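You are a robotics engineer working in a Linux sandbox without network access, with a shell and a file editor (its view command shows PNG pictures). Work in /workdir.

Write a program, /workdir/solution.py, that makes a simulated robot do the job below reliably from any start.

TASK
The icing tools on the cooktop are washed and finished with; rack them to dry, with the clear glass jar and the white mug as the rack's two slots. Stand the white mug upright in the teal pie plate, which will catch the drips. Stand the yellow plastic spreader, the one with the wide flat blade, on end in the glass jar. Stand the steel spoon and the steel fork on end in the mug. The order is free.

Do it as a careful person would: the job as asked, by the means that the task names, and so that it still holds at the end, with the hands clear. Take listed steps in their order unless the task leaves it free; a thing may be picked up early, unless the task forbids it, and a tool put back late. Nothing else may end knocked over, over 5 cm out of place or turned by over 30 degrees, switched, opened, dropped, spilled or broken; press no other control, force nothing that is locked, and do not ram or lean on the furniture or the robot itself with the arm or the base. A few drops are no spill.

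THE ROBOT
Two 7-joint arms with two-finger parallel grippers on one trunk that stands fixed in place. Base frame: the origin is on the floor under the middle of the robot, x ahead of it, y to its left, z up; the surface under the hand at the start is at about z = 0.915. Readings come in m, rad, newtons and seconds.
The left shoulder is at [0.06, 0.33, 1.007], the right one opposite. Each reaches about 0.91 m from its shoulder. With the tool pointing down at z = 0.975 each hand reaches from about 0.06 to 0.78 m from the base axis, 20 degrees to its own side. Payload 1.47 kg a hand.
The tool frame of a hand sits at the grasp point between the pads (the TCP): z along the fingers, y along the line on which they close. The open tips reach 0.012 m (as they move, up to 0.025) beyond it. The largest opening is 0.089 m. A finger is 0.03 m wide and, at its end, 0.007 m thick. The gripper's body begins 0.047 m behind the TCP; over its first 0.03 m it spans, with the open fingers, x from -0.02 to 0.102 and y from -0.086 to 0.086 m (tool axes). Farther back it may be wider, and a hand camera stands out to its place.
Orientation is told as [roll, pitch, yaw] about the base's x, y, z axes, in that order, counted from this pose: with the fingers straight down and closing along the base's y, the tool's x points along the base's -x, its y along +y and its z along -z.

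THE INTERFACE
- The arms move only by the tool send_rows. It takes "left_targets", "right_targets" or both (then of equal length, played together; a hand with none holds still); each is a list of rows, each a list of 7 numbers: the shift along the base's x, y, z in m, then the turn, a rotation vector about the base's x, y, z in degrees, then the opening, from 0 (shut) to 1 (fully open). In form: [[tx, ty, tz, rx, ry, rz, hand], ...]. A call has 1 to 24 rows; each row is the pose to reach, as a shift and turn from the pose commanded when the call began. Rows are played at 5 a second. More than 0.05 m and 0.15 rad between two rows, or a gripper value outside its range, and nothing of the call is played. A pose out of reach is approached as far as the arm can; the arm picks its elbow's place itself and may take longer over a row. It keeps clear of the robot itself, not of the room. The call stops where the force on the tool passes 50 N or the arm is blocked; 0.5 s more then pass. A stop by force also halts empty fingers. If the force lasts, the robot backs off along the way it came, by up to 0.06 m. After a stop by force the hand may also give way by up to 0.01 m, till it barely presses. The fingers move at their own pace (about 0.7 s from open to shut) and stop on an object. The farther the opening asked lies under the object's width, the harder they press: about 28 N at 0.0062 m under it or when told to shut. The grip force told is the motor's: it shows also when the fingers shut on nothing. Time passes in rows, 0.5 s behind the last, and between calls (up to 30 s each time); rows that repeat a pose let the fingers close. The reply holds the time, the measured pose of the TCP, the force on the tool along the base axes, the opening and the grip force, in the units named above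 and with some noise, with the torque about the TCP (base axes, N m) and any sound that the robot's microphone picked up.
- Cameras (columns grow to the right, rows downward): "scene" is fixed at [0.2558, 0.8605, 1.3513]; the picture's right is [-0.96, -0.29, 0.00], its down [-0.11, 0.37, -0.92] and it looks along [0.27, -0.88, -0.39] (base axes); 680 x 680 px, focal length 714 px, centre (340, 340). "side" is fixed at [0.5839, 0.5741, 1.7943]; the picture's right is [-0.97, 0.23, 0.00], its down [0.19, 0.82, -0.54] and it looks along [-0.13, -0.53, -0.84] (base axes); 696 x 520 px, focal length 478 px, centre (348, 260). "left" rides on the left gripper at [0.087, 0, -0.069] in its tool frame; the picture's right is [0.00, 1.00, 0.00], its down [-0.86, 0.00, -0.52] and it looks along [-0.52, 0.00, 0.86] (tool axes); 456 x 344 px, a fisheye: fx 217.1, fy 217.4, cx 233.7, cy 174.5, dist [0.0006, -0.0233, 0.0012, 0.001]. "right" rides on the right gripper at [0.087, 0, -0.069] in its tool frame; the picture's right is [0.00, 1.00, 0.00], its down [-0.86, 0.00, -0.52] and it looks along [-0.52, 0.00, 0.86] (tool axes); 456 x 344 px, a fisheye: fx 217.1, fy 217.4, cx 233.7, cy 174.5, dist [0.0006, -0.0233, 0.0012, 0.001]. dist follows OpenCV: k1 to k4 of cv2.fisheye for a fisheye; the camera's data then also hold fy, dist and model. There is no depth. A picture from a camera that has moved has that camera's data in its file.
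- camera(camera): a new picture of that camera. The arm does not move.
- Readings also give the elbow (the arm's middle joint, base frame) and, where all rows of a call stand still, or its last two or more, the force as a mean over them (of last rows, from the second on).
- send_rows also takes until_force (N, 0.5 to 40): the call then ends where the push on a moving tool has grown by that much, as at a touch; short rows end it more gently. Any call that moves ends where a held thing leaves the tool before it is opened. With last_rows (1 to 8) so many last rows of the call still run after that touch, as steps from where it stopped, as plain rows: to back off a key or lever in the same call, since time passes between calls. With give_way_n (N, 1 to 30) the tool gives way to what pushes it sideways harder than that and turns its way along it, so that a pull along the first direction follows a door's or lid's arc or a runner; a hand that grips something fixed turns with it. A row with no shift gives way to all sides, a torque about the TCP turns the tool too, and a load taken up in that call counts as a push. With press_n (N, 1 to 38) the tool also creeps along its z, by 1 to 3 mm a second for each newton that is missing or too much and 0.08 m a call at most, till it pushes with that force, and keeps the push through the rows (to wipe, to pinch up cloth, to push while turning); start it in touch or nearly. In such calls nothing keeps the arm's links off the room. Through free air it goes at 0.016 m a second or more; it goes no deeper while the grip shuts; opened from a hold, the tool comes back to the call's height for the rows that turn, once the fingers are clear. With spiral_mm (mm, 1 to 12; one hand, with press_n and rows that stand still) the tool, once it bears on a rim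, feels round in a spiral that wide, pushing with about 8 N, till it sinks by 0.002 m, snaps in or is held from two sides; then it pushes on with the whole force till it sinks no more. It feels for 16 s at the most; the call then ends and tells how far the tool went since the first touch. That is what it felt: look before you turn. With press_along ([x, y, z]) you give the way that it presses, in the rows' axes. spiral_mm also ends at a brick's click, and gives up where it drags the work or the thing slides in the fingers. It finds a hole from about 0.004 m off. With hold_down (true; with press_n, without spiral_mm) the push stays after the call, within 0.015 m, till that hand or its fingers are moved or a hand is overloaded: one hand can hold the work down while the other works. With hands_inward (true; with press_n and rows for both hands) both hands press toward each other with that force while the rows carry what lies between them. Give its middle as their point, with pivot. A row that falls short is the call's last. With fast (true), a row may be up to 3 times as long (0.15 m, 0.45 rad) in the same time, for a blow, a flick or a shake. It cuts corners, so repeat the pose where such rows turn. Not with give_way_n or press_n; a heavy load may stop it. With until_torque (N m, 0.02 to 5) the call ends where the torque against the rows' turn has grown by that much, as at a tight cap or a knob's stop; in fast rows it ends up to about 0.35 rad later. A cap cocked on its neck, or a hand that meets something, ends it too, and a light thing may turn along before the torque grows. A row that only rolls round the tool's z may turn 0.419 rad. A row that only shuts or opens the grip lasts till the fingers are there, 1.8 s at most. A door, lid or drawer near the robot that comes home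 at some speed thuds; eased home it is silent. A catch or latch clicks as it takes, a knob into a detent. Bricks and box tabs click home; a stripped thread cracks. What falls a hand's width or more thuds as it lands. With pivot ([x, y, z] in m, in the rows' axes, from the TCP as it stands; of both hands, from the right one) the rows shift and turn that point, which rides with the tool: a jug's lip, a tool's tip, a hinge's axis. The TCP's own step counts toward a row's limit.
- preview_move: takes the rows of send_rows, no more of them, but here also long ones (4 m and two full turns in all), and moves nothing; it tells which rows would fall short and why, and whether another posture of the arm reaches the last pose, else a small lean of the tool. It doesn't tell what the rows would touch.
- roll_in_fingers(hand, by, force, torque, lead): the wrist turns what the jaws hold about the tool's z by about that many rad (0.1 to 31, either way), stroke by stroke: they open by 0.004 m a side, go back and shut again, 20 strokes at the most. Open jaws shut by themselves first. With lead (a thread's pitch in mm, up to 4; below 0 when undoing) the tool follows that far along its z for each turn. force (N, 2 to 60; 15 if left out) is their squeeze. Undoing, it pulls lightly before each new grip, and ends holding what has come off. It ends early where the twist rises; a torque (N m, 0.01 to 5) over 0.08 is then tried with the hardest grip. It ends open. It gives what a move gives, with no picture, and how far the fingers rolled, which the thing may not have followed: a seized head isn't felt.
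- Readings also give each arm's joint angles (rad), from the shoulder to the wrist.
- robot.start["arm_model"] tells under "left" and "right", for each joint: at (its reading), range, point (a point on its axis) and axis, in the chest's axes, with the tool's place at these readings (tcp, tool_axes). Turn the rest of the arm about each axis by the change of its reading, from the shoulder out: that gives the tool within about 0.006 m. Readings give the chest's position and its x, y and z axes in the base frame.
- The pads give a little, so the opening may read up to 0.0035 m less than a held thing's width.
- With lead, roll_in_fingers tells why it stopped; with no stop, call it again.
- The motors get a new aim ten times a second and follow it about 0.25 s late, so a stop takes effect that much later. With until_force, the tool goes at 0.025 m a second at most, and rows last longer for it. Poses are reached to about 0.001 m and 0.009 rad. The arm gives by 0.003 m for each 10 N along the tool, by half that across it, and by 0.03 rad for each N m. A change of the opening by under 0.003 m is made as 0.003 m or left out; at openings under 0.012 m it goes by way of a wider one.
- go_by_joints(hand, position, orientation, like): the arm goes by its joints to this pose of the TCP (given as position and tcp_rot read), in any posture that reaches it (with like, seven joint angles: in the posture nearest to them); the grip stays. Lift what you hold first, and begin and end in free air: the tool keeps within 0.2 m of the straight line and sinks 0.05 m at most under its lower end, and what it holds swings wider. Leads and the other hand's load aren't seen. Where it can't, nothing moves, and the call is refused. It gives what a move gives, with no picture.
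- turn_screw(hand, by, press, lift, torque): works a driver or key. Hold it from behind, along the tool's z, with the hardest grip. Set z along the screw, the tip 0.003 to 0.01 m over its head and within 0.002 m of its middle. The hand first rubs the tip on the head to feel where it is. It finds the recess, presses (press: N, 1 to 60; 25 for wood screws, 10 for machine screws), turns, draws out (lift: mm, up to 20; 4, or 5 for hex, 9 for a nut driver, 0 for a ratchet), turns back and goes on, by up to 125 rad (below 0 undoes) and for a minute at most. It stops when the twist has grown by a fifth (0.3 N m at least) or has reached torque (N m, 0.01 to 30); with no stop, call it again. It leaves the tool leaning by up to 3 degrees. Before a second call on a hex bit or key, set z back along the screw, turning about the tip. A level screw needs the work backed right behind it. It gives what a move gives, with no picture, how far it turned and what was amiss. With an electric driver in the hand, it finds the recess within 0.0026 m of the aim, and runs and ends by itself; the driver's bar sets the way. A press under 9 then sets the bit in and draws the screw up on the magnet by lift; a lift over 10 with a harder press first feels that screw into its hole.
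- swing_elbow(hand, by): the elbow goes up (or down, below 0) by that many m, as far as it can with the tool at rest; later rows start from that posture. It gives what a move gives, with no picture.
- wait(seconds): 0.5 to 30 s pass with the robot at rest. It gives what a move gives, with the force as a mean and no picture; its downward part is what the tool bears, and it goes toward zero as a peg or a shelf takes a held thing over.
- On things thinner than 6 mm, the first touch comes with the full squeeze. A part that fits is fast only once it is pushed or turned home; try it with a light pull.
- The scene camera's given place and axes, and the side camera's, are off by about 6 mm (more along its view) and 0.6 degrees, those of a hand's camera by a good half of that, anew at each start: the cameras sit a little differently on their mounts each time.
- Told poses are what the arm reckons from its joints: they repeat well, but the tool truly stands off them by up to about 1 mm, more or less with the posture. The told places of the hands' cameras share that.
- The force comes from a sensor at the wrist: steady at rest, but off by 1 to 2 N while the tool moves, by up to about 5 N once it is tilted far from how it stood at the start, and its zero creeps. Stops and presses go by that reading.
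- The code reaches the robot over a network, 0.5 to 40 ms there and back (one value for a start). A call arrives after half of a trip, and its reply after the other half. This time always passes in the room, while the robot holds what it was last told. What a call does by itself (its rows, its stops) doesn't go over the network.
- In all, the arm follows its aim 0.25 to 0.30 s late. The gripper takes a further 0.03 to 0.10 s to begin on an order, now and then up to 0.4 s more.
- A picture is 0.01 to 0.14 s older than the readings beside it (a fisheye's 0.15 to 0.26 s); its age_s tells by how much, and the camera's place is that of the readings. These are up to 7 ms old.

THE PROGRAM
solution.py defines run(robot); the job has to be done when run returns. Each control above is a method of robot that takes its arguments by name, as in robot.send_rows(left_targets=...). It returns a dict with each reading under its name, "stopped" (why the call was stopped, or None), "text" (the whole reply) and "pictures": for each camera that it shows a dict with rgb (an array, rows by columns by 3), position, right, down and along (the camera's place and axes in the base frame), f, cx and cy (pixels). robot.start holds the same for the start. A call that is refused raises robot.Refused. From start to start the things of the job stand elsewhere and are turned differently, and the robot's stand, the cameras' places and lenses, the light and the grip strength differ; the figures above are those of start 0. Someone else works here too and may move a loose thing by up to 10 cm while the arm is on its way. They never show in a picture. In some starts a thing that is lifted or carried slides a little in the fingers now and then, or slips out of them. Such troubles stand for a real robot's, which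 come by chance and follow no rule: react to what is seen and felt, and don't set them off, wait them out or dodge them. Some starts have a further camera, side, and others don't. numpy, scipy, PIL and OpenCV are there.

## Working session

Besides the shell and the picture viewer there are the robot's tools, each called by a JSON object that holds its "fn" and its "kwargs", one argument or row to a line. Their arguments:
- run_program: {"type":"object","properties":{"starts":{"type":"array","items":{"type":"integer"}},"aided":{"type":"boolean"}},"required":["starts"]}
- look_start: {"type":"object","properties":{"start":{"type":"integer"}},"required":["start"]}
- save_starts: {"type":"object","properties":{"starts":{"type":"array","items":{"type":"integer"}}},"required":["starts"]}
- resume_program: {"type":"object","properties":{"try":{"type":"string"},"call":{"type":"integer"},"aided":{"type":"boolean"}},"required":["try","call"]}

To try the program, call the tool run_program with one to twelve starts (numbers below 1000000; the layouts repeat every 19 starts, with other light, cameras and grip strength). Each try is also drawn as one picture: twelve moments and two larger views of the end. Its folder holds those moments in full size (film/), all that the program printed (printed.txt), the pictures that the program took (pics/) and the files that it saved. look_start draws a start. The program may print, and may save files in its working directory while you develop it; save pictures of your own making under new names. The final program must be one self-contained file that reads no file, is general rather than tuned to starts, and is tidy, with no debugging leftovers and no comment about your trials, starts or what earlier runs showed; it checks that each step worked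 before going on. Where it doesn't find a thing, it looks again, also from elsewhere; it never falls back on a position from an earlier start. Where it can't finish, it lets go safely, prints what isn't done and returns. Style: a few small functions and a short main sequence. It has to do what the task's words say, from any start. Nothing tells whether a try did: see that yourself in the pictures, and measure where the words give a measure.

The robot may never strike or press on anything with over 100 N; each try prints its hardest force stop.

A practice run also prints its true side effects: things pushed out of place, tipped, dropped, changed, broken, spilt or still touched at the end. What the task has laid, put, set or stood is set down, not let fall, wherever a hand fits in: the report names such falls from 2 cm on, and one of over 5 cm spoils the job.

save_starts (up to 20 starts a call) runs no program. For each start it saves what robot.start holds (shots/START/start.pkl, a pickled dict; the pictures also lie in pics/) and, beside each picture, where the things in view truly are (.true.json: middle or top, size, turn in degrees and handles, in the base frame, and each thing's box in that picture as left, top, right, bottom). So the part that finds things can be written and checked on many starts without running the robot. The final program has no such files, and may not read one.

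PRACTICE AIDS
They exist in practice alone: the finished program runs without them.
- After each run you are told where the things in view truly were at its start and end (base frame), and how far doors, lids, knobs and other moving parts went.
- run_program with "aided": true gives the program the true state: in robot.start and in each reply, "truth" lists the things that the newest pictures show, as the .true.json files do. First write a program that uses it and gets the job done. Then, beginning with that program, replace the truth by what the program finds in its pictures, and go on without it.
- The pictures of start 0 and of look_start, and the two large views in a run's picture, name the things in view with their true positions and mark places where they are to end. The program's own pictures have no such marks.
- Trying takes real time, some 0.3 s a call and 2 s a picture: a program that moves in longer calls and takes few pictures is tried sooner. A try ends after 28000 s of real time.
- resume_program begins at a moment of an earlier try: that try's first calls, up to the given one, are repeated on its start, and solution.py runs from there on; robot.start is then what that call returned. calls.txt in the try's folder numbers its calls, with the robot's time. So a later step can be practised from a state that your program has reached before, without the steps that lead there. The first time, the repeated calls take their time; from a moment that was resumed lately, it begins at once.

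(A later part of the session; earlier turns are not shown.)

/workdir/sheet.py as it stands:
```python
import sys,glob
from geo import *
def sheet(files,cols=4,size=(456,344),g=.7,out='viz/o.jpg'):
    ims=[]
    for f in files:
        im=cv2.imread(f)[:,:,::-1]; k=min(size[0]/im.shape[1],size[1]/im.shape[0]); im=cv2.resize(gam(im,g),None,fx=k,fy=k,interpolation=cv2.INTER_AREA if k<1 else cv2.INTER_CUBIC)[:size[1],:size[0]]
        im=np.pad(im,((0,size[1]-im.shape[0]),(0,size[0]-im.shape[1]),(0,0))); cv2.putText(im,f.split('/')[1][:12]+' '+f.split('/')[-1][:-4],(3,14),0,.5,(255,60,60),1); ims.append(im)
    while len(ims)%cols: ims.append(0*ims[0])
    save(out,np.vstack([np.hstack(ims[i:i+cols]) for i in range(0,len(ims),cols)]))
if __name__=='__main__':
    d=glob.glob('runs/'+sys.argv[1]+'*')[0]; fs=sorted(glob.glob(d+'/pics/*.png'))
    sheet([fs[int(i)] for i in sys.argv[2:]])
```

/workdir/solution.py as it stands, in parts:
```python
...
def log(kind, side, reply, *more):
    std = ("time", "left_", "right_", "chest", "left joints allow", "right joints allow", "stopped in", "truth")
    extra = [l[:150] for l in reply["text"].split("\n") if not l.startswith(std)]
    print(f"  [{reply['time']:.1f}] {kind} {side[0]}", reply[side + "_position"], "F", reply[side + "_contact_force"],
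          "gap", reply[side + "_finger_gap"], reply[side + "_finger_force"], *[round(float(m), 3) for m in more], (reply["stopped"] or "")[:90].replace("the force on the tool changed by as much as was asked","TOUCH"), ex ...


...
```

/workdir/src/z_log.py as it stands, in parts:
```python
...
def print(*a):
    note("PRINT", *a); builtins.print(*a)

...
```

```bash
cd /workdir && cat src/a_kin.py src/b_move.py src/c_see.py src/f_job.py src/x_aided.py src/z_log.py > solution.py
```

```text
(no output)
```

{"fn": "run_program", "kwargs": {
  "starts": [20,21,28,30],
  "aided": true
}}

```text
start 20: the program ran to its end; ended at 197 s after 145 calls; force stops 0; side effects: none; picture: runs/005_start20/film.png
truly, at the start (base frame, m): mug middle [0.677, -0.301, 0.962], turned 173.0 degrees; pie plate middle [0.489, -0.006, 0.93], turned -169.0 degrees; plastic spreader middle [0.62, 0.163, 0.923], turned 6.0 degrees; cream jar top [0.5, -0.155, 0.919], turned -90.0 degrees; spoon middle [0.861, 0.253, 0.924], turned -7.0 degrees; mug range top [0.695, -0.303, 0.922], turned 173.0 degrees; fork middle [0.642, 0.353, 0.926], turned 152.0 degrees; glass jar middle [0.5, -0.155, 0.982], turned -90.0 degrees; silver mixer whisk middle [0.715, -0.1, 1.076], turned to -0.0 degrees (shut 0.0, open 360.0); mixing bowl middle [0.715, -0.1, 1.026], turned -90.0 degrees; silver mixer head middle [0.78, -0.1, 1.258], turned to -0.0 degrees (shut 0.0, open 50.0)
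truly, at the end (base frame, m): mug middle [0.475, -0.017, 0.966], turned -144.0 degrees; pie plate middle [0.489, -0.006, 0.93], turned -169.0 degrees; plastic spreader middle [0.5, -0.156, 1.009], turned 169.0 degrees; cream jar top [0.5, -0.155, 0.919], turned -90.0 degrees; spoon middle [0.472, -0.037, 1.008], turned 65.0 degrees; mug range top [0.489, -0.007, 0.926], turned -144.0 degrees; fork middle [0.471, -0.033, 1.031], turned 61.0 degrees; glass jar middle [0.5, -0.155, 0.982], turned -90.0 degrees; silver mixer whisk middle [0.715, -0.1, 1.076], turned to -0.0 degrees (shut 0.0, open 360.0); mixing bowl middle [0.715, -0.1, 1.026], turned -90.0 degrees; silver mixer head middle [0.78, -0.1, 1.258], turned to -0.0 degrees (shut 0.0, open 50.0)
truly, parts that move: silver mixer whisk turns from 0 (shut) to 360 (open) degrees: -0 at the start, -0 to -0 on the way, -0 at the end; silver mixer head turns from 0 (shut) to 50 (open) degrees: -0 at the start, -0 to -0 on the way, -0 at the end; silver mixer speed dial turns from 0 (shut) to 120 (open) degrees: 0 at the start, 0 to 0 on the way, 0 at the end; front left burner knob turns from 0 (shut) to 270 (open) degrees: 0 at the start, 0 to 0 on the way, 0 at the end; back left burner knob turns from 0 (shut) to 270 (open) degrees: 0 at the start, 0 to 0 on the way, 0 at the end; oven dial turns from 0 (shut) to 280 (open) degrees: 0 at the start, 0 to 0 on the way, 0 at the end; back right burner knob turns from 0 (shut) to 270 (open) degrees: 0 at the start, 0 to 0 on the way, 0 at the end; front right burner knob turns from 0 (shut) to 270 (open) degrees: 0 at the start, 0 to 0 on the way, 0 at the end
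the fingers missed the mug
done ['fork', 'mug', 'spoon', 'spreader']

start 21: the program ran to its end; ended at 279 s after 230 calls; force stops 0; side effects: none; picture: runs/005_start21/film.png
truly, at the start (base frame, m): mug middle [0.578, -0.247, 0.962], turned 135.0 degrees; pie plate middle [0.56, 0.105, 0.93], turned -90.0 degrees; plastic spreader middle [0.84, 0.33, 0.923], turned -138.0 degrees; cream jar top [0.553, -0.058, 0.919], turned 146.0 degrees; spoon middle [0.766, 0.096, 0.924], turned 180.0 degrees; mug range top [0.591, -0.26, 0.922], turned 135.0 degrees; fork middle [0.628, 0.35, 0.926], turned 33.0 degrees; glass jar middle [0.553, -0.058, 0.982], turned 146.0 degrees; silver mixer whisk middle [0.765, -0.05, 1.076], turned to -0.0 degrees (shut 0.0, open 360.0); mixing bowl middle [0.765, -0.05, 1.026], turned -90.0 degrees
truly, at the end (base frame, m): mug middle [0.562, 0.124, 0.966], turned 97.0 degrees; pie plate middle [0.56, 0.105, 0.93], turned -90.0 degrees; plastic spreader middle [0.574, 0.259, 0.923], turned 21.0 degrees; cream jar top [0.553, -0.058, 0.919], turned 146.0 degrees; spoon middle [0.765, 0.101, 0.924], turned 174.0 degrees; mug range top [0.565, 0.106, 0.926], turned 97.0 degrees; fork middle [0.591, 0.105, 1.007], turned 180.0 degrees; glass jar middle [0.553, -0.058, 0.982], turned 146.0 degrees; silver mixer whisk middle [0.765, -0.05, 1.076], turned to -0.0 degrees (shut 0.0, open 360.0); mixing bowl middle [0.765, -0.05, 1.026], turned -90.0 degrees; silver mixer head middle [0.83, -0.05, 1.258], turned to -0.0 degrees (shut 0.0, open 50.0)
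truly, parts that move: silver mixer whisk turns from 0 (shut) to 360 (open) degrees: -0 at the start, -0 to -0 on the way, -0 at the end; silver mixer speed dial turns from 0 (shut) to 120 (open) degrees: 0 at the start, 0 to 0 on the way, 0 at the end; front left burner knob turns from 0 (shut) to 270 (open) degrees: 0 at the start, 0 to 0 on the way, 0 at the end; silver mixer head turns from 0 (shut) to 50 (open) degrees: -0 at the start, -0 to -0 on the way, -0 at the end; back left burner knob turns from 0 (shut) to 270 (open) degrees: 0 at the start, 0 to 0 on the way, 0 at the end; oven dial turns from 0 (shut) to 280 (open) degrees: 0 at the start, 0 to 0 on the way, 0 at the end; back right burner knob turns from 0 (shut) to 270 (open) degrees: 0 at the start, 0 to 0 on the way, 0 at the end; oven door turns from 0 (shut) to 88 (open) degrees: -0 at the start, -0 to -0 on the way, -0 at the end
the fingers missed the mug
the fingers met something on their way to the spreader
the fingers met something on their way to the spreader
the fingers missed the spoon
the fingers missed the fork
the fingers met something on their way to the spreader
the fingers missed the spoon
done ['fork', 'mug']

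start 28: the program ran to its end; ended at 221 s after 167 calls; force stops 0; side effects: none; picture: runs/005_start28/film.png
truly, at the start (base frame, m): mug middle [0.432, -0.356, 0.962], turned -171.0 degrees; pie plate middle [0.441, -0.039, 0.93], turned -176.0 degrees; plastic spreader middle [0.669, 0.227, 0.923], turned 85.0 degrees; cream jar top [0.492, -0.211, 0.919], turned -90.0 degrees; spoon middle [0.848, 0.156, 0.924], turned 80.0 degrees; mug range top [0.45, -0.353, 0.922], turned -171.0 degrees; fork middle [0.486, 0.229, 0.926], turned 160.0 degrees; glass jar middle [0.492, -0.211, 0.982], turned -90.0 degrees; silver mixer whisk middle [0.665, -0.15, 1.076], turned to -0.0 degrees (shut 0.0, open 360.0); mixing bowl middle [0.665, -0.15, 1.026], turned -90.0 degrees; silver mixer head middle [0.73, -0.15, 1.258], turned to -0.0 degrees (shut 0.0, open 50.0)
truly, at the end (base frame, m): mug middle [0.426, -0.044, 0.966], turned -167.0 degrees; pie plate middle [0.441, -0.039, 0.93], turned -176.0 degrees; plastic spreader middle [0.496, -0.208, 1.009], turned -138.0 degrees; cream jar top [0.493, -0.209, 0.919], turned -89.0 degrees; spoon middle [0.854, 0.156, 0.924], turned 55.0 degrees; mug range top [0.444, -0.04, 0.926], turned -167.0 degrees; fork middle [0.467, -0.028, 1.007], turned -154.0 degrees; glass jar middle [0.493, -0.209, 0.982], turned -89.0 degrees; silver mixer whisk middle [0.665, -0.15, 1.076], turned to -0.0 degrees (shut 0.0, open 360.0); mixing bowl middle [0.665, -0.15, 1.026], turned -90.0 degrees
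truly, parts that move: silver mixer whisk turns from 0 (shut) to 360 (open) degrees: -0 at the start, -0 to -0 on the way, -0 at the end; silver mixer head turns from 0 (shut) to 50 (open) degrees: -0 at the start, -0 to -0 on the way, -0 at the end; silver mixer speed dial turns from 0 (shut) to 120 (open) degrees: 0 at the start, 0 to 0 on the way, 0 at the end; front left burner knob turns from 0 (shut) to 270 (open) degrees: 0 at the start, 0 to 0 on the way, 0 at the end; back left burner knob turns from 0 (shut) to 270 (open) degrees: 0 at the start, 0 to 0 on the way, 0 at the end; oven dial turns from 0 (shut) to 280 (open) degrees: 0 at the start, 0 to 0 on the way, 0 at the end; oven door turns from 0 (shut) to 88 (open) degrees: -0 at the start, -0 to -0 on the way, -0 at the end; front right burner knob turns from 0 (shut) to 270 (open) degrees: 0 at the start, 0 to 0 on the way, 0 at the end
the fingers missed the spoon
the fingers missed the spoon
the fingers missed the spoon
done ['fork', 'mug', 'spreader']

start 30: the program crashed; ended at 93 s after 69 calls; force stops 0; side effects: spreader is still touched; picture: runs/005_start30/film.png
truly, at the start (base frame, m): mug middle [0.625, -0.242, 0.962], turned 119.0 degrees; pie plate middle [0.61, 0.055, 0.93], turned -90.0 degrees; plastic spreader middle [0.65, 0.22, 0.923], turned 0.0 degrees; cream jar top [0.643, -0.098, 0.919], turned -16.0 degrees; spoon middle [0.851, 0.162, 0.924], turned 174.0 degrees; mug range top [0.634, -0.258, 0.922], turned 119.0 degrees; fork middle [0.885, 0.323, 0.926], turned 34.0 degrees; freezer door middle [0.347, -0.881, 1.421], turned to 0.0 degrees (shut 0.0, open 100.0); glass jar middle [0.643, -0.098, 0.982], turned -16.0 degrees
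truly, at the end (base frame, m): mug middle [0.593, 0.053, 0.966], turned -164.0 degrees; pie plate middle [0.61, 0.055, 0.93], turned -90.0 degrees; plastic spreader middle [0.678, 0.17, 1.135], turned -146.0 degrees; cream jar top [0.643, -0.098, 0.919], turned -16.0 degrees; spoon middle [0.851, 0.162, 0.924], turned 174.0 degrees; mug range top [0.61, 0.058, 0.926], turned -164.0 degrees; fork middle [0.885, 0.323, 0.926], turned 34.0 degrees; glass jar middle [0.643, -0.098, 0.982], turned -16.0 degrees; silver mixer whisk middle [0.815, -0.1, 1.076], turned to -0.0 degrees (shut 0.0, open 360.0); mixing bowl middle [0.815, -0.1, 1.026], turned -90.0 degrees; silver mixer speed dial middle [0.92, -0.025, 1.26], turned to 0.0 degrees (shut 0.0, open 120.0); silver mixer head middle [0.88, -0.1, 1.258], turned to -0.0 degrees (shut 0.0, open 50.0); stand mixer middle [0.87, -0.1, 1.052], turned -90.0 degrees
truly, parts that move: freezer door turns from 0 (shut) to 100 (open) degrees: 0 at the start, 0 to 0 on the way, 0 at the end; silver mixer whisk turns from 0 (shut) to 360 (open) degrees: -0 at the start, -0 to -0 on the way, -0 at the end; silver mixer speed dial turns from 0 (shut) to 120 (open) degrees: 0 at the start, 0 to 0 on the way, 0 at the end; silver mixer head turns from 0 (shut) to 50 (open) degrees: -0 at the start, -0 to -0 on the way, -0 at the end; front left burner knob turns from 0 (shut) to 270 (open) degrees: 0 at the start, 0 to 0 on the way, 0 at the end; back left burner knob turns from 0 (shut) to 270 (open) degrees: 0 at the start, 0 to 0 on the way, 0 at the end; oven dial turns from 0 (shut) to 280 (open) degrees: 0 at the start, 0 to 0 on the way, 0 at the end; oven door turns from 0 (shut) to 88 (open) degrees: -0 at the start, -0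 to -0 on the way, -0 at the end
it found no way there; nothing moved
Traceback (most recent call last):
  File "solution.py", line 387, in go
    reply = self.robot.go_by_joints(hand=self.side, position=aim.pos.tolist(),
  File "solution.py", line 861, in go_by_joints
    try: r = self.r.go_by_joints(**k)
             ~~~~~~~~~~~~~~~~~~~^^^^^
Refused: it found no way there; nothing moved

During handling of the above exception, another exception occurred:

Traceback (most recent call last):
  File "solution.py", line 751, in run
    step(arms, eyes)
    ~~~~^^^^^^^^^^^^
  File "solution.py", line 714, in stand_spreader
    set_into(arm, eyes, "jar", Pose(0.004 * UP - upright @ HANDLE_END, upright), 0.16, 0.02, [])
    ~~~~~~~~^^^^^^^^^^^^^^^^^^^^^^^^^^^^^^^^^^^^^^^^^^^^^^^^^^^^^^^^^^^^^^^^^^^^^^^^^^^^^^^^^^^^
  File "solution.py", line 691, in set_into
    _, goal = close_in(arm, eyes, vessel, options, height * UP, 0 * ALL_ROUND, skip=[vessel, "top", *skip])
              ~~~~~~~~^^^^^^^^^^^^^^^^^^^^^^^^^^^^^^^^^^^^^^^^^^^^^^^^^^^^^^^^^^^^^^^^^^^^^^^^^^^^^^^^^^^^^
  File "solution.py", line 533, in close_in
    i = arm.hover(planned, apply(thing.rot, back), cost, **how)
  File "solution.py", line 405, in hover
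    self.go(way)
    ~~~~~~~^^^^^
  File "solution.py", line 390, in go
    raise Trouble(str(refusal))
<run_path>.Trouble: it found no way there; nothing moved

During handling of the above exception, another exception occurred:

Traceback (most recent call last):
  File "solution.py", line 755, in run
    recover(arms)
    ~~~~~~~^^^^^^
  File "solution.py", line 736, in recover
    lay_down(arm)
    ~~~~~~~~^^^^^
  File "solution.py", line 598, in lay_down
    goal = goals[arm.hover(goals, 0.06 * UP, cost, skip=["top"])]
                 ~~~~~~~~~^^^^^^^^^^^^^^^^^^^^^^^^^^^^^^^^^^^^^^
  File "solution.py", line 407, in hover
    raise Trouble(f"the {self.side} arm finds no clear way")
<run_path>.Trouble: the right arm finds no clear way
```

```bash
cd /workdir; grep -v ' go \| pic survey' runs/005_start20/log.txt | cut -c1-150 | sed -n '7,200p' | grep -v '^hover' | awk '!(/inhand/ && $0==p){print} {p=$0}' | head -120
```

```text
  9 pic right survey
  11 pic left survey
  12 pic scene survey
STEP mug
  15 [19.5] line r [ 0.673 -0.331  1.095] F [0.1, -0.2, 0.0] gap 0.0451   
  16 pic right confirm mug
  17 [20.3] line r [ 0.673 -0.332  1.095] F [0.2, 0.1, 0.0] gap 0.0451   
  18 [24.9] line r [ 0.673 -0.332  0.995] F [0.1, 0.0, 0.2] gap 0.0451   
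      MOVED mug [0.677, -0.301, 0.962] -> [0.624, -0.269, 0.962] yaw 173.0 172.0 tilt 0 [0.915, 1.01]
  19 [26.5] line r [ 0.673 -0.332  0.995] F [0.5, 0.1, 0.5] gap 0.0   
PRINT the fingers missed the mug
  20 [27.9] line r [ 0.673 -0.332  0.995] F [0.4, 0.2, 0.2] gap 0.0299   
  21 [29.6] line r [ 0.673 -0.332  1.094] F [0.5, 0.0, -0.1] gap 0.0299   
  23 pic left survey
  25 pic left survey
  27 pic right survey
  29 pic right survey
  31 pic left survey
  32 pic scene survey
STEP spreader
  35 [45.0] line l [0.575 0.159 1.031] F [0.0, 0.0, 0.1] gap 0.0649   
  36 pic left confirm spreader
  37 [45.8] line l [0.575 0.159 1.031] F [0.0, 0.0, 0.1] gap 0.0649   
  38 [50.0] line l [0.576 0.158 0.941] F [-0.1, 0.1, 0.2] gap 0.0649   
  39 [51.6] line l [0.576 0.158 0.941] F [0.0, -0.2, 0.2] gap 0.026   
  40 [52.5] line l [0.575 0.159 0.961] F [-0.1, -0.1, -0.9] gap 0.026   
      inhand spreader off(tool) mm [0 0 0] tilt 0 yaw 6.0 z [0.935, 0.951]
  41 [53.9] line l [0.575 0.159 1.031] F [0.0, -0.3, -1.3] gap 0.026   
      inhand spreader off(tool) mm [0 0 0] tilt 0 yaw 6.0 z [1.005, 1.021]
  42 pic left hold spreader
  43 [55.7] line r [ 0.426 -0.246  1.21 ] F [0.7, -0.1, 0.6] gap 0.0499   
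      inhand spreader off(tool) mm [0 0 0] tilt 0 yaw 6.0 z [1.005, 1.021]
meeting 646 0.1542156521324312 [0.49383832 0.08342955 1.01882748] [ 0.25399283 -0.57362777  0.77874182]
      inhand spreader off(tool) mm [0 0 0] tilt 23 yaw 108.0 z [0.952, 1.036]
      inhand spreader off(tool) mm [0 0 0] tilt 40 yaw -176.0 z [0.947, 1.067]
      inhand spreader off(tool) mm [0 0 0] tilt 56 yaw -67.0 z [0.937, 1.109]
  49 pic left hold spreader
  50 pic right hold spreader
  51 [67.4] line r [0.524 0.    1.135] F [1.0, -1.1, 1.1] gap 0.0499   
      inhand spreader off(tool) mm [0 0 0] tilt 56 yaw -67.0 z [0.937, 1.109]
  52 [70.3] line r [0.508 0.035 1.088] F [0.9, -1.0, 0.8] gap 0.0499   
      inhand spreader off(tool) mm [0 0 0] tilt 56 yaw -67.0 z [0.937, 1.109]
  53 [71.9] line r [0.508 0.035 1.088] F [0.8, 0.0, 1.1] gap 0.004   
      inhand spreader off(tool) mm [0 0 0] tilt 56 yaw -67.0 z [0.937, 1.109]
  54 [73.5] line l [0.486 0.13  0.998] F [0.1, -0.2, -0.4] gap 0.0601   
      inhand spreader off(tool) mm [ 0 -1 -1] tilt 56 yaw -67.0 z [0.937, 1.109]
  55 [75.1] line l [0.5   0.204 1.048] F [0.5, -0.1, -0.2] gap 0.0601   
      inhand spreader off(tool) mm [ 0 -1 -1] tilt 56 yaw -67.0 z [0.937, 1.109]
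  56 pic right hold spreader
  57 pic left hold spreader
      inhand spreader off(tool) mm [ 0 -1 -1] tilt 56 yaw -67.0 z [0.937, 1.109]
      inhand spreader off(tool) mm [ 0 -1  0] tilt 87 yaw -89.0 z [1.091, 1.271]
      inhand spreader off(tool) mm [1 0 0] tilt 90 yaw 173.0 z [1.079, 1.259]
  61 pic right confirm jar
  62 [82.0] line r [ 0.492 -0.161  1.256] F [1.1, 0.0, 0.0] gap 0.004   
      inhand spreader off(tool) mm [ 0 -1  0] tilt 90 yaw 170.0 z [1.079, 1.26]
  63 pic right hold spreader
      inhand spreader off(tool) mm [ 0 -1  0] tilt 90 yaw 169.0 z [1.079, 1.26]
  66 pic left hold spreader
  67 [93.1] line r [ 0.492 -0.161  1.095] F [0.9, -0.2, 0.2] gap 0.004  stopped in row 9 (right hand): TOUCH; the commanded pose now lies on the 
      inhand spreader off(tool) mm [ 0 -1  0] tilt 90 yaw 164.0 z [0.919, 1.099]
  68 pic right confirm jar
  69 [94.5] line r [ 0.492 -0.161  1.095] F [0.9, -0.1, 0.0] gap 0.0299   
  70 [96.1] line r [ 0.491 -0.162  1.175] F [1.7, 0.2, 0.3] gap 0.0299   
  71 pic right confirm jar
STEP mug
  76 [103.5] line r [ 0.619 -0.3    1.095] F [0.4, -0.2, 0.0] gap 0.0449   
  77 pic right confirm mug
  78 [104.3] line r [ 0.62  -0.3    1.095] F [0.4, -0.2, 0.0] gap 0.0449   
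  79 [108.9] line r [ 0.62  -0.3    0.995] F [0.5, -0.4, 0.5] gap 0.0449   
  80 [110.5] line r [ 0.62  -0.3    0.996] F [1.3, -0.1, 0.8] gap 0.0077   
  81 [111.3] line r [ 0.619 -0.3    1.013] F [0.2, -0.2, -3.8] gap 0.0077   
      inhand mug off(tool) mm [ 0 -1  0] tilt 2 yaw 172.0 z [0.931, 1.029]
  82 [112.9] line r [ 0.62  -0.3    1.095] F [0.4, -0.1, -2.8] gap 0.0077   
      inhand mug off(tool) mm [ 0 -1  0] tilt 2 yaw 172.0 z [1.013, 1.111]
  83 pic right hold mug
      inhand mug off(tool) mm [0 0 0] tilt 4 yaw 166.0 z [1.077, 1.179]
      inhand mug off(tool) mm [ 0 -1  1] tilt 7 yaw -155.0 z [1.138, 1.248]
      inhand mug off(tool) mm [ 0 -1  0] tilt 6 yaw -151.0 z [1.128, 1.237]
      inhand mug off(tool) mm [ 0 -2  0] tilt 2 yaw -144.0 z [1.017, 1.115]
  88 pic right confirm plate
  89 [120.2] line r [ 0.493 -0.041  1.099] F [0.7, -0.3, -2.6] gap 0.0077   
      inhand mug off(tool) mm [ 0 -1  0] tilt 1 yaw -144.0 z [1.017, 1.115]
  90 pic right hold mug
  91 [125.2] line r [ 0.493 -0.041  1.   ] F [0.8, -0.3, -1.9] gap 0.0077  stopped in row 6 (right hand): TOUCH; the commanded pose now lies on the 
      inhand mug off(tool) mm [ 0 -1  0] tilt 1 yaw -144.0 z [0.919, 1.015]
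  92 pic right confirm plate
  93 [126.9] line r [ 0.492 -0.042  1.   ] F [0.4, -0.2, 0.3] gap 0.0405   
  94 [128.4] line r [ 0.493 -0.042  1.09 ] F [0.4, -0.2, 0.3] gap 0.0405   
  95 pic right confirm mug
STEP spoon
  100 [136.7] line l [0.789 0.262 1.017] F [0.2, -0.1, 0.0] gap 0.0548   
  101 pic left confirm spoon
  102 [137.5] line l [0.789 0.262 1.017] F [0.3, -0.3, 0.0] gap 0.0548   
  103 [141.6] line l [0.83  0.256 0.945] F [-0.1, -0.1, 0.1] gap 0.0548   
  104 [143.2] line l [0.83  0.256 0.945] F [0.1, 0.1, 0.0] gap 0.0092   
  105 [144.2] line l [0.83  0.256 0.965] F [0.0, 0.0, -0.5] gap 0.0092   
      inhand spoon off(tool) mm [0 0 1] tilt 1 yaw -7.0 z [0.935, 0.953]
  106 [145.6] line l [0.788 0.262 1.017] F [0.4, 0.0, -0.9] gap 0.0092   
      inhand spoon off(tool) mm [0 0 1] tilt 1 yaw -7.0 z [0.986, 1.005]
  107 pic left hold spoon
      inhand spoon off(tool) mm [0 0 1] tilt 24 yaw 4.0 z [1.075, 1.142]
      inhand spoon off(tool) mm [0 0 1] tilt 75 yaw 72.0 z [1.041, 1.228]
  110 pic left confirm mug
  111 [151.3] line l [ 0.487 -0.017  1.17 ] F [-0.1, -0.1, -0.5] gap 0.0092   
      inhand spoon off(tool) mm [0 0 1] tilt 75 yaw 72.0 z [1.04, 1.228]
  112 pic left hold spoon
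  113 [157.0] line l [ 0.486 -0.018  1.052] F [-0.3, 0.2, -0.2] gap 0.0092  stopped in row 7 (left hand): TOUCH; the commanded pose now lies on the  
      inhand spoon off(tool) mm [0 0 1] tilt 74 yaw 73.0 z [0.923, 1.11]
  114 pic left confirm mug
  115 [158.4] line l [ 0.486 -0.018  1.052] F [-0.3, 0.0, 0.0] gap 0.0253   
      MOVED spoon [0.483, -0.029, 1.016] -> [0.479, -0.041, 1.011] yaw 73.0 73.0 tilt 65 [0.921, 1.1]
  116 [160.3] line l [0.497 0.016 1.153] F [0.0, 0.0, -0.1] gap 0.0253   
  117 pic left confirm mug
STEP fork
  119 [165.2] line l [0.671 0.327 1.032] F [-0.1, 0.0, 0.2] gap 0.0552   
  120 pic left confirm fork
  121 [166.0] line l [0.671 0.327 1.032] F [-0.2, 0.1, 0.3] gap 0.0552   
  122 [170.2] line l [0.663 0.34  0.944] F [-0.1, 0.0, 0.3] gap 0.0552   
  123 [172.0] line l [0.663 0.34  0.944] F [-0.2, -0.1, 0.2] gap 0.0092   
```

```bash
cd /workdir && cat > lg.py <<'EOF'
import sys,re,glob
# python3 lg.py RUNDIR [from [to]] : compact log
d=glob.glob('runs/*'+sys.argv[1])[-1]; a=int(sys.argv[2]) if len(sys.argv)>2 else 0; b=int(sys.argv[3]) if len(sys.argv)>3 else 9999
n=0; last=None
for l in open(d+'/log.txt'):
    l=l.rstrip(); m=re.match(r'  (\d+) ',l)
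    if m: n=int(m.group(1))
    if not a<=n<=b: continue
    if 'inhand' in l:
        k=re.search(r'mm (\[.*?\])',l).group(1); v=[int(x) for x in k[1:-1].split()]
        if last and max(abs(x-y) for x,y in zip(v,last))<2: continue
        last=v; print(l[5:]); continue
    if ' pic ' in l or (' go ' in l and 'dq' not in l and len(l)<85): continue
    if 'line' in l and len(sys.argv)<=2 and 'stopped' not in l and '[\'' not in l: continue
    if l.startswith(('hover','meeting')) and len(sys.argv)<=2: continue
    print(re.sub(r'stopped in row \d+ \(\w+ hand\): |; the commanded pose.*','',l)[:170])
EOF
python3 lg.py start21; python3 lg.py start28; python3 lg.py start30; python3 lg.py start20 123
```

```text
STEP mug
      MOVED mug [0.578, -0.247, 0.962] -> [0.579, -0.189, 0.962] yaw 135.0 133.0 tilt 0 [0.915, 1.01]
PRINT the fingers missed the mug
STEP spreader
  33 [34.6] go r [ 0.484 -0.192  1.21 ] F [-0.3, 0.2, -0.3] gap 0.0301 dq 0.13
 inhand spreader off(tool) mm [0 0 0] tilt 0 yaw -137.0 z [0.935, 0.952]
  46 [58.0] line l [0.54  0.246 0.944] F [0.2, 0.2, 0.3] gap 0.0259  TOUCH
  54 [69.5] line l [0.533 0.243 0.951] F [0.3, 0.5, 0.9] gap 0.0652  TOUCH
PRINT the fingers met something on their way to the spreader
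STEP mug
      MOVED mug [0.579, -0.189, 0.962] -> [0.582, -0.186, 0.963] yaw 133.0 130.0 tilt 0 [0.915, 1.01]
 inhand mug off(tool) mm [4 2 1] tilt 1 yaw 130.0 z [0.934, 1.031]
  87 [108.1] line r [0.587 0.081 1.   ] F [-0.6, -0.4, -2.4] gap 0.0092  TOUCH
STEP spreader
  97 [121.9] line l [0.533 0.243 0.951] F [0.3, 0.0, 1.0] gap 0.0648  TOUCH
PRINT the fingers met something on their way to the spreader
STEP spoon
      MOVED spoon [0.766, 0.096, 0.924] -> [0.769, 0.104, 0.929] yaw 180.0 159.0 tilt 91 [0.901, 0.958]
PRINT the fingers missed the spoon
      MOVED spoon [0.769, 0.104, 0.929] -> [0.765, 0.093, 0.924] yaw 159.0 171.0 tilt 14 [0.91, 0.938]
STEP fork
      MOVED fork [0.628, 0.35, 0.926] -> [0.634, 0.337, 0.926] yaw 33.0 -1.0 tilt 0 [0.915, 0.937]
PRINT the fingers missed the fork
STEP spreader
  163 [202.2] line l [0.532 0.243 0.951] F [0.1, 0.6, 1.0] gap 0.0652  TOUCH
PRINT the fingers met something on their way to the spreader
STEP spoon
      MOVED spoon [0.765, 0.093, 0.924] -> [0.767, 0.103, 0.929] yaw 171.0 160.0 tilt 91 [0.901, 0.957]
PRINT the fingers missed the spoon
      MOVED spoon [0.767, 0.103, 0.929] -> [0.765, 0.101, 0.924] yaw 160.0 174.0 tilt 17 [0.909, 0.939]
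STEP fork
      MOVED fork [0.634, 0.337, 0.926] -> [0.63, 0.326, 0.926] yaw -1.0 -32.0 tilt 0 [0.915, 0.937]
 inhand fork off(tool) mm [-2  1  0] tilt 0 yaw -32.0 z [0.933, 0.955]
 inhand fork off(tool) mm [-4  1  1] tilt 37 yaw -70.0 z [1.095, 1.187]
  216 [264.7] line l [0.58  0.106 1.052] F [0.5, 0.0, -0.3] gap 0.0085  TOUCH
      MOVED fork [0.593, 0.107, 1.019] -> [0.591, 0.105, 1.007] yaw 179.0 180.0 tilt 60 [0.917, 1.097]
PRINT done ['fork', 'mug']
STEP mug
 inhand mug off(tool) mm [0 2 1] tilt 2 yaw -171.0 z [0.931, 1.03]
  28 [35.6] line r [ 0.475 -0.051  1.   ] F [0.4, -0.1, -2.4] gap 0.0076  TOUCH
STEP spreader
 inhand spreader off(tool) mm [ 0 -1  0] tilt 0 yaw 85.0 z [0.935, 0.951]
 inhand spreader off(tool) mm [0 0 3] tilt 36 yaw 139.0 z [1.024, 1.147]
 inhand spreader off(tool) mm [1 0 1] tilt 63 yaw -160.0 z [1.01, 1.156]
 inhand spreader off(tool) mm [-2  0  3] tilt 63 yaw 164.0 z [1.075, 1.253]
 inhand spreader off(tool) mm [-1  1  7] tilt 90 yaw -136.0 z [1.072, 1.256]
  68 [91.4] line r [ 0.482 -0.211  1.1  ] F [0.6, -0.6, 0.3] gap 0.004  TOUCH
STEP spoon
      MOVED spoon [0.848, 0.156, 0.924] -> [0.859, 0.148, 0.929] yaw 80.0 42.0 tilt 90 [0.901, 0.957]
PRINT the fingers missed the spoon
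      MOVED spoon [0.859, 0.148, 0.929] -> [0.852, 0.157, 0.924] yaw 42.0 56.0 tilt 14 [0.91, 0.938]
  83 [113.9] line l [0.836 0.13  1.013] F [0.2, 1.3, 1.0] gap 0.0327   ['left hand out of reach, approached as far as the arm can: row 4 (row 4: the arm is stretched; sho
STEP fork
 inhand fork off(tool) mm [0 0 0] tilt 0 yaw 160.0 z [0.935, 0.957]
 inhand fork off(tool) mm [-3  0  0] tilt 77 yaw -155.0 z [1.044, 1.239]
  111 [152.3] line l [ 0.456 -0.034  1.048] F [0.4, 0.9, 0.4] gap 0.0089  TOUCH
      MOVED fork [0.469, -0.028, 1.019] -> [0.467, -0.028, 1.007] yaw -156.0 -154.0 tilt 61 [0.917, 1.097]
STEP spoon
      MOVED spoon [0.852, 0.157, 0.924] -> [0.859, 0.149, 0.929] yaw 56.0 44.0 tilt 91 [0.901, 0.958]
PRINT the fingers missed the spoon
      MOVED spoon [0.859, 0.149, 0.929] -> [0.856, 0.153, 0.924] yaw 44.0 56.0 tilt 17 [0.909, 0.939]
  125 [172.4] line l [0.835 0.13  1.015] F [0.0, 1.7, 1.7] gap 0.0327   ['left hand out of reach, approached as far as the arm can: row 4 (row 4: the arm is stretched; sh
STEP spoon
      MOVED spoon [0.856, 0.153, 0.924] -> [0.859, 0.15, 0.929] yaw 56.0 44.0 tilt 91 [0.901, 0.958]
PRINT the fingers missed the spoon
      MOVED spoon [0.859, 0.15, 0.929] -> [0.854, 0.156, 0.924] yaw 44.0 55.0 tilt 17 [0.909, 0.939]
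  147 [202.3] line l [0.835 0.13  1.014] F [0.4, 1.1, 0.8] gap 0.0327   ['left hand out of reach, approached as far as the arm can: row 4 (row 4: the arm is stretched; sh
PRINT done ['fork', 'mug', 'spreader']
STEP mug
 inhand mug off(tool) mm [ 2 -1  0] tilt 1 yaw 123.0 z [0.934, 1.031]
  34 [46.7] line r [0.586 0.082 0.999] F [-0.6, -0.6, -1.7] gap 0.009  TOUCH
STEP spreader
 inhand spreader off(tool) mm [0 0 1] tilt 0 yaw 0.0 z [0.934, 0.951]
  67 [91.0] go l [0.522 0.338 1.21 ] F [-0.1, 0.2, -0.6] gap 0.0601 dq 0.14
REFUSED it found no way there; nothing moved
PRINT it found no way there; nothing moved
  123 [172.0] line l [0.663 0.34  0.944] F [-0.2, -0.1, 0.2] gap 0.0092
      MOVED fork [0.642, 0.353, 0.926] -> [0.651, 0.36, 0.926] yaw 152.0 122.0 tilt 3 [0.914, 0.938]
  124 [172.9] line l [0.662 0.34  0.964] F [-0.4, -0.2, -0.5] gap 0.0092
 inhand fork off(tool) mm [-1  0  0] tilt 3 yaw 122.0 z [0.934, 0.958]
  125 [174.5] line l [0.671 0.327 1.032] F [0.0, -0.1, -0.1] gap 0.0092
hover left clear 0.033 cost 0.00 total 0.33 [0.07 0.47 0.33 1.17 0.86 1.85 1.34] 2
  130 [178.5] line l [ 0.479 -0.018  1.167] F [-0.2, 0.0, -0.4] gap 0.0092
  132 [183.5] line l [ 0.479 -0.017  1.065] F [-0.1, 0.0, -0.5] gap 0.0092  TOUCH
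      MOVED spoon [0.479, -0.041, 1.011] -> [0.468, -0.038, 1.012] yaw 73.0 63.0 tilt 68 [0.919, 1.104]
 inhand fork off(tool) mm [-1  0 -3] tilt 70 yaw 50.0 z [0.942, 1.134]
  134 [184.9] line l [ 0.479 -0.017  1.065] F [-0.1, 0.0, -0.1] gap 0.0253
      MOVED spoon [0.468, -0.038, 1.012] -> [0.472, -0.037, 1.008] yaw 63.0 65.0 tilt 63 [0.92, 1.097]
      MOVED fork [0.473, -0.024, 1.038] -> [0.471, -0.033, 1.031] yaw 50.0 61.0 tilt 57 [0.943, 1.118]
  135 [186.5] line l [0.521 0.028 1.14 ] F [0.6, -0.2, -0.5] gap 0.0255
hover left clear 0.167 cost 0.00 total 0.46 [-0.06 -0.25  0.21  1.58  0.05  1.8   1.2 ] 1
hover left clear 0.050 cost 0.90 total 1.09 [ 0.22 -0.    0.5   1.49 -0.1   1.58  0.88] 1
hover right clear 0.043 cost 0.85 total 1.06 [ 0.07 -0.12 -0.02  1.63  0.12  1.6  -1.34] 1
hover left clear 0.167 cost 0.00 total 0.18 [-0.05 -0.25  0.2   1.58  0.05  1.8   0.85] 1
hover right clear 0.062 cost 0.00 total 0.08 [ 0.08 -0.26 -0.01  1.6  -0.    1.8  -1.33] 1
PRINT done ['fork', 'mug', 'spoon', 'spreader']
```

```bash
cd /workdir && python3 lg.py start21 34 55 | cut -c1-140; python3 lg.py start21 108 116| cut -c1-140;  python3 lg.py start21 131 138| cut -c1-140; grep -B1 -A1 'missed the fork' runs/005_start21/log.txt; tail -22 runs/005_start30/log.txt | grep -v inhand | cut -c1-140; python3 -c "
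import sheet,glob
sheet.sheet([glob.glob('runs/005_start21/pics/%03d_*.png'%i)[0] for i in (52,95)],2,(684,516))"
```

```text
  35 [39.5] line l [0.836 0.326 1.017] F [-0.1, 0.2, -0.1] gap 0.0648
  37 [40.3] line l [0.836 0.326 1.017] F [0.0, 0.2, 0.0] gap 0.0648
  38 [44.1] line l [0.867 0.355 0.944] F [0.1, 0.2, -0.2] gap 0.0648
  39 [45.7] line l [0.867 0.355 0.944] F [0.2, 0.3, -0.2] gap 0.0259
  40 [46.6] line l [0.867 0.355 0.965] F [0.1, 0.4, -0.9] gap 0.0259
 inhand spreader off(tool) mm [0 0 0] tilt 0 yaw -137.0 z [0.935, 0.952]
  41 [48.0] line l [0.835 0.326 1.016] F [0.0, 0.2, -1.0] gap 0.0259
hover left clear 0.017 cost 1.11 total 1.80 [ 0.13  0.76 -0.21  0.91  0.42  2.22 -2.76] 2
  46 [58.0] line l [0.54  0.246 0.944] F [0.2, 0.2, 0.3] gap 0.0259  TOUCH
  47 [59.3] line l [0.54  0.246 0.944] F [0.1, 0.1, 0.1] gap 0.0511
  48 [60.6] line l [0.54  0.245 1.024] F [0.4, 0.5, -0.4] gap 0.0511
hover left clear 0.015 cost 5.25 total 5.83 [ 0.24  0.01 -0.06  1.85  0.    1.29 -1.82] 1
  51 [64.7] line l [0.532 0.243 1.031] F [0.3, 0.3, -0.2] gap 0.0652
  53 [65.4] line l [0.532 0.243 1.031] F [0.1, 0.2, -0.1] gap 0.0652
  54 [69.5] line l [0.533 0.243 0.951] F [0.3, 0.5, 0.9] gap 0.0652  TOUCH
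PRINT the fingers met something on their way to the spreader
  55 [71.1] line l [0.532 0.244 0.951] F [0.2, 0.3, 0.1] gap 0.0887
hover left clear 0.045 cost 0.80 total 0.98 [ 0.3   0.41  0.03  1.    0.14  1.73 -1.58] 1
STEP spoon
hover right clear 0.025 cost 0.00 total 0.08 [ 0.71  0.01 -0.4   1.32  0.01  1.81  0.66] 1
hover left clear 0.011 cost 4.78 total 5.59 [ 0.03  0.4   0.29  1.74  0.29  0.27 -0.52] 2
  116 [144.7] line l [0.744 0.121 1.016] F [0.4, 0.0, 0.2] gap 0.0547
hover left clear 0.026 cost 1.23 total 1.54 [ 0.07  0.03  0.09  1.5   0.44  1.42 -1.17] 1
STEP fork
hover right clear 0.025 cost 0.00 total 0.21 [ 0.7   0.01 -0.39  1.32  0.01  1.81  1.71] 1
hover left clear 0.007 cost 5.07 total 6.28 [-0.02 -0.27 -0.08  2.44  0.92  0.4  -1.25] 1
      MOVED fork [0.628, 0.35, 0.926] -> [0.634, 0.337, 0.926] yaw 33.0 -1.0 tilt 0 [0.915, 0.937]
PRINT the fingers missed the fork
  144 [180.1] line l [0.604 0.342 0.951] F [0.6, -0.1, 0.0] gap 0.0301   
  59 [79.2] line r [0.57  0.088 1.193] F [-1.2, -0.6, 0.7] gap 0.0495   
  60 [82.9] line r [0.616 0.121 1.173] F [-1.2, -0.6, 0.7] gap 0.0495   
  61 [84.5] line r [0.616 0.121 1.173] F [-1.8, 0.0, 0.6] gap 0.0039   
  62 [86.0] line l [0.704 0.215 1.122] F [-2.9, 0.7, 0.7] gap 0.0601   
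  63 [87.6] line l [0.676 0.301 1.126] F [-3.1, 0.4, 0.7] gap 0.0601   
  64 pic right hold spreader
  65 pic left hold spreader
hover left clear 0.102 cost 0.00 total 0.39 [-0.24  0.08  0.24  1.24 -0.02  1.83 -0.  ] 1
  66 [89.3] go l [0.576 0.256 1.134] F [-1.3, 0.8, 0.9] gap 0.0601   
  67 [91.0] go l [0.522 0.338 1.21 ] F [-0.1, 0.2, -0.6] gap 0.0601 dq 0.14  
hover right clear 0.025 cost 0.00 total 0.37 [0.04 0.33 0.23 1.   0.4  1.44 2.26] 2
REFUSED it found no way there; nothing moved
PRINT it found no way there; nothing moved
  69 [92.7] line l [0.522 0.338 1.21 ] F [-0.2, -0.1, -0.1] gap 0.0889   Traceback (most recent call last):
  File "<string>", line 3, in <module>
    sheet.sheet([glob.glob('runs/005_start21/pics/%03d_*.png'%i)[0] for i in (52,95)],2,(684,516))
                 ~~~~~~~~~~~~~~~~~~~~~~~~~~~~~~~~~~~~~~~~~~~~~~~^^^
IndexError: list index out of range
```

View /workdir/viz/o.jpg

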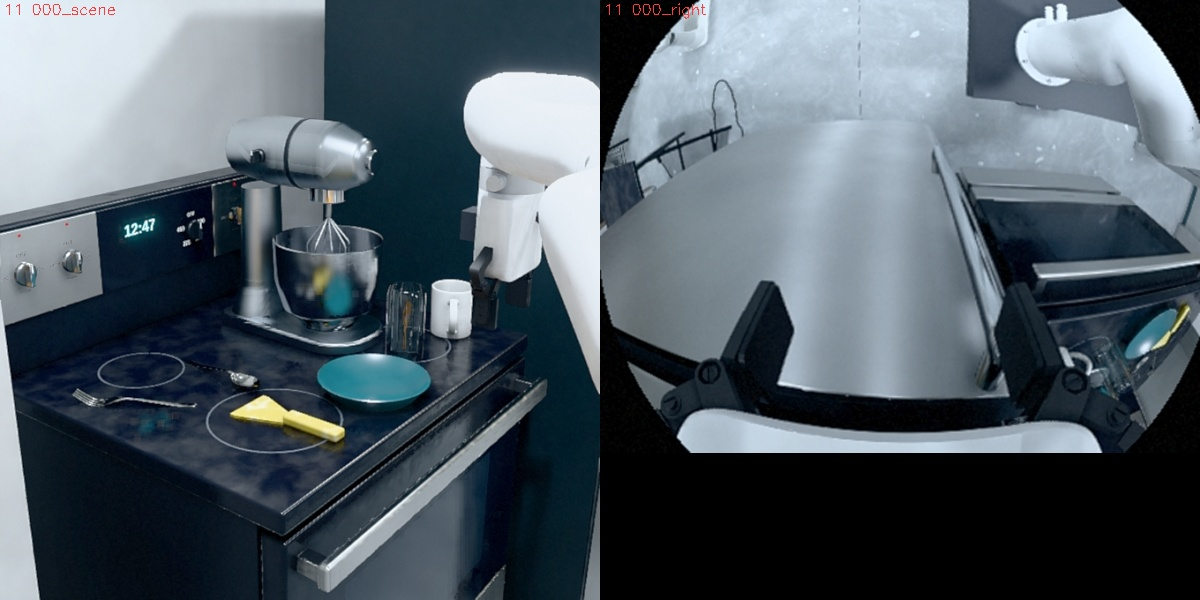

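```bash
cd /workdir && grep -h -B3 'missed the \(spoon\|fork\)' runs/005_start2[18]/log.txt | grep 'line' | cut -c1-100; ls runs/005_start21/pics | sed -n '1,400p' | grep png | tr '\n' ' ' | cut -c1-400; grep ' pic ' runs/005_start21/log.txt | head -20 | awk '{printf "%s ", $1}'; sed -n 1,12p runs/005_start21/calls.txt | cut -c1-150
```

```text
  119 [149.3] line l [0.78  0.1   0.944] F [0.5, 0.4, 0.5] gap 0.0547   
  120 [150.9] line l [0.782 0.1   0.948] F [0.1, 0.2, 4.2] gap 0.0029   
  142 [176.6] line l [0.602 0.341 0.945] F [0.6, -0.1, 0.2] gap 0.0547   
  143 [178.1] line l [0.604 0.342 0.951] F [1.6, 0.1, 7.8] gap 0.0   
  184 [223.8] line l [0.781 0.1   0.944] F [0.4, -0.3, 0.0] gap 0.0547   
  185 [225.3] line l [0.781 0.1   0.946] F [0.7, 0.0, 2.6] gap 0.0029   
  80 [109.2] line l [0.837 0.129 0.944] F [0.1, 1.0, 1.2] gap 0.0551   
  81 [110.7] line l [0.838 0.129 0.95 ] F [0.3, 1.3, 6.7] gap 0.0026   
  122 [167.5] line l [0.837 0.129 0.944] F [0.2, 0.9, 1.0] gap 0.0548   
  123 [169.3] line l [0.838 0.129 0.948] F [0.2, 1.1, 4.8] gap 0.0026   
  144 [197.7] line l [0.838 0.13  0.946] F [0.3, 1.1, 1.6] gap 0.0548   
  145 [199.5] line l [0.837 0.13  0.947] F [1.1, 1.3, 4.5] gap 0.0026   
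000_left.png 000_right.png 000_scene.png 000_side.png 002_left.png 004_left.png 008_right.png 010_right.png 013_left.png 014_scene.png 018_right.png 027_left.png 030_left.png 032_right.png 034_right.png 036_left.png 037_scene.png 042_left.png 049_left.png 062_left.png 071_left.png 073_left.png 076_right.png 080_right.png 082_left.png 083_scene.png 087_right.png 094_right.png 099_right.png 101_righ
2 4 7 9 11 12 16 23 25 27 29 31 32 36 42 52 59 61 64 67 1 3.1 s go_by_joints
2 3.1 s camera
3 4.7 s go_by_joints
4 4.7 s camera
5 6.2 s go_by_joints
6 7.4 s go_by_joints
7 7.4 s camera
8 9.4 s go_by_joints
9 9.4 s camera
10 11.7 s go_by_joints
11 11.7 s camera
12 11.8 s camera
```

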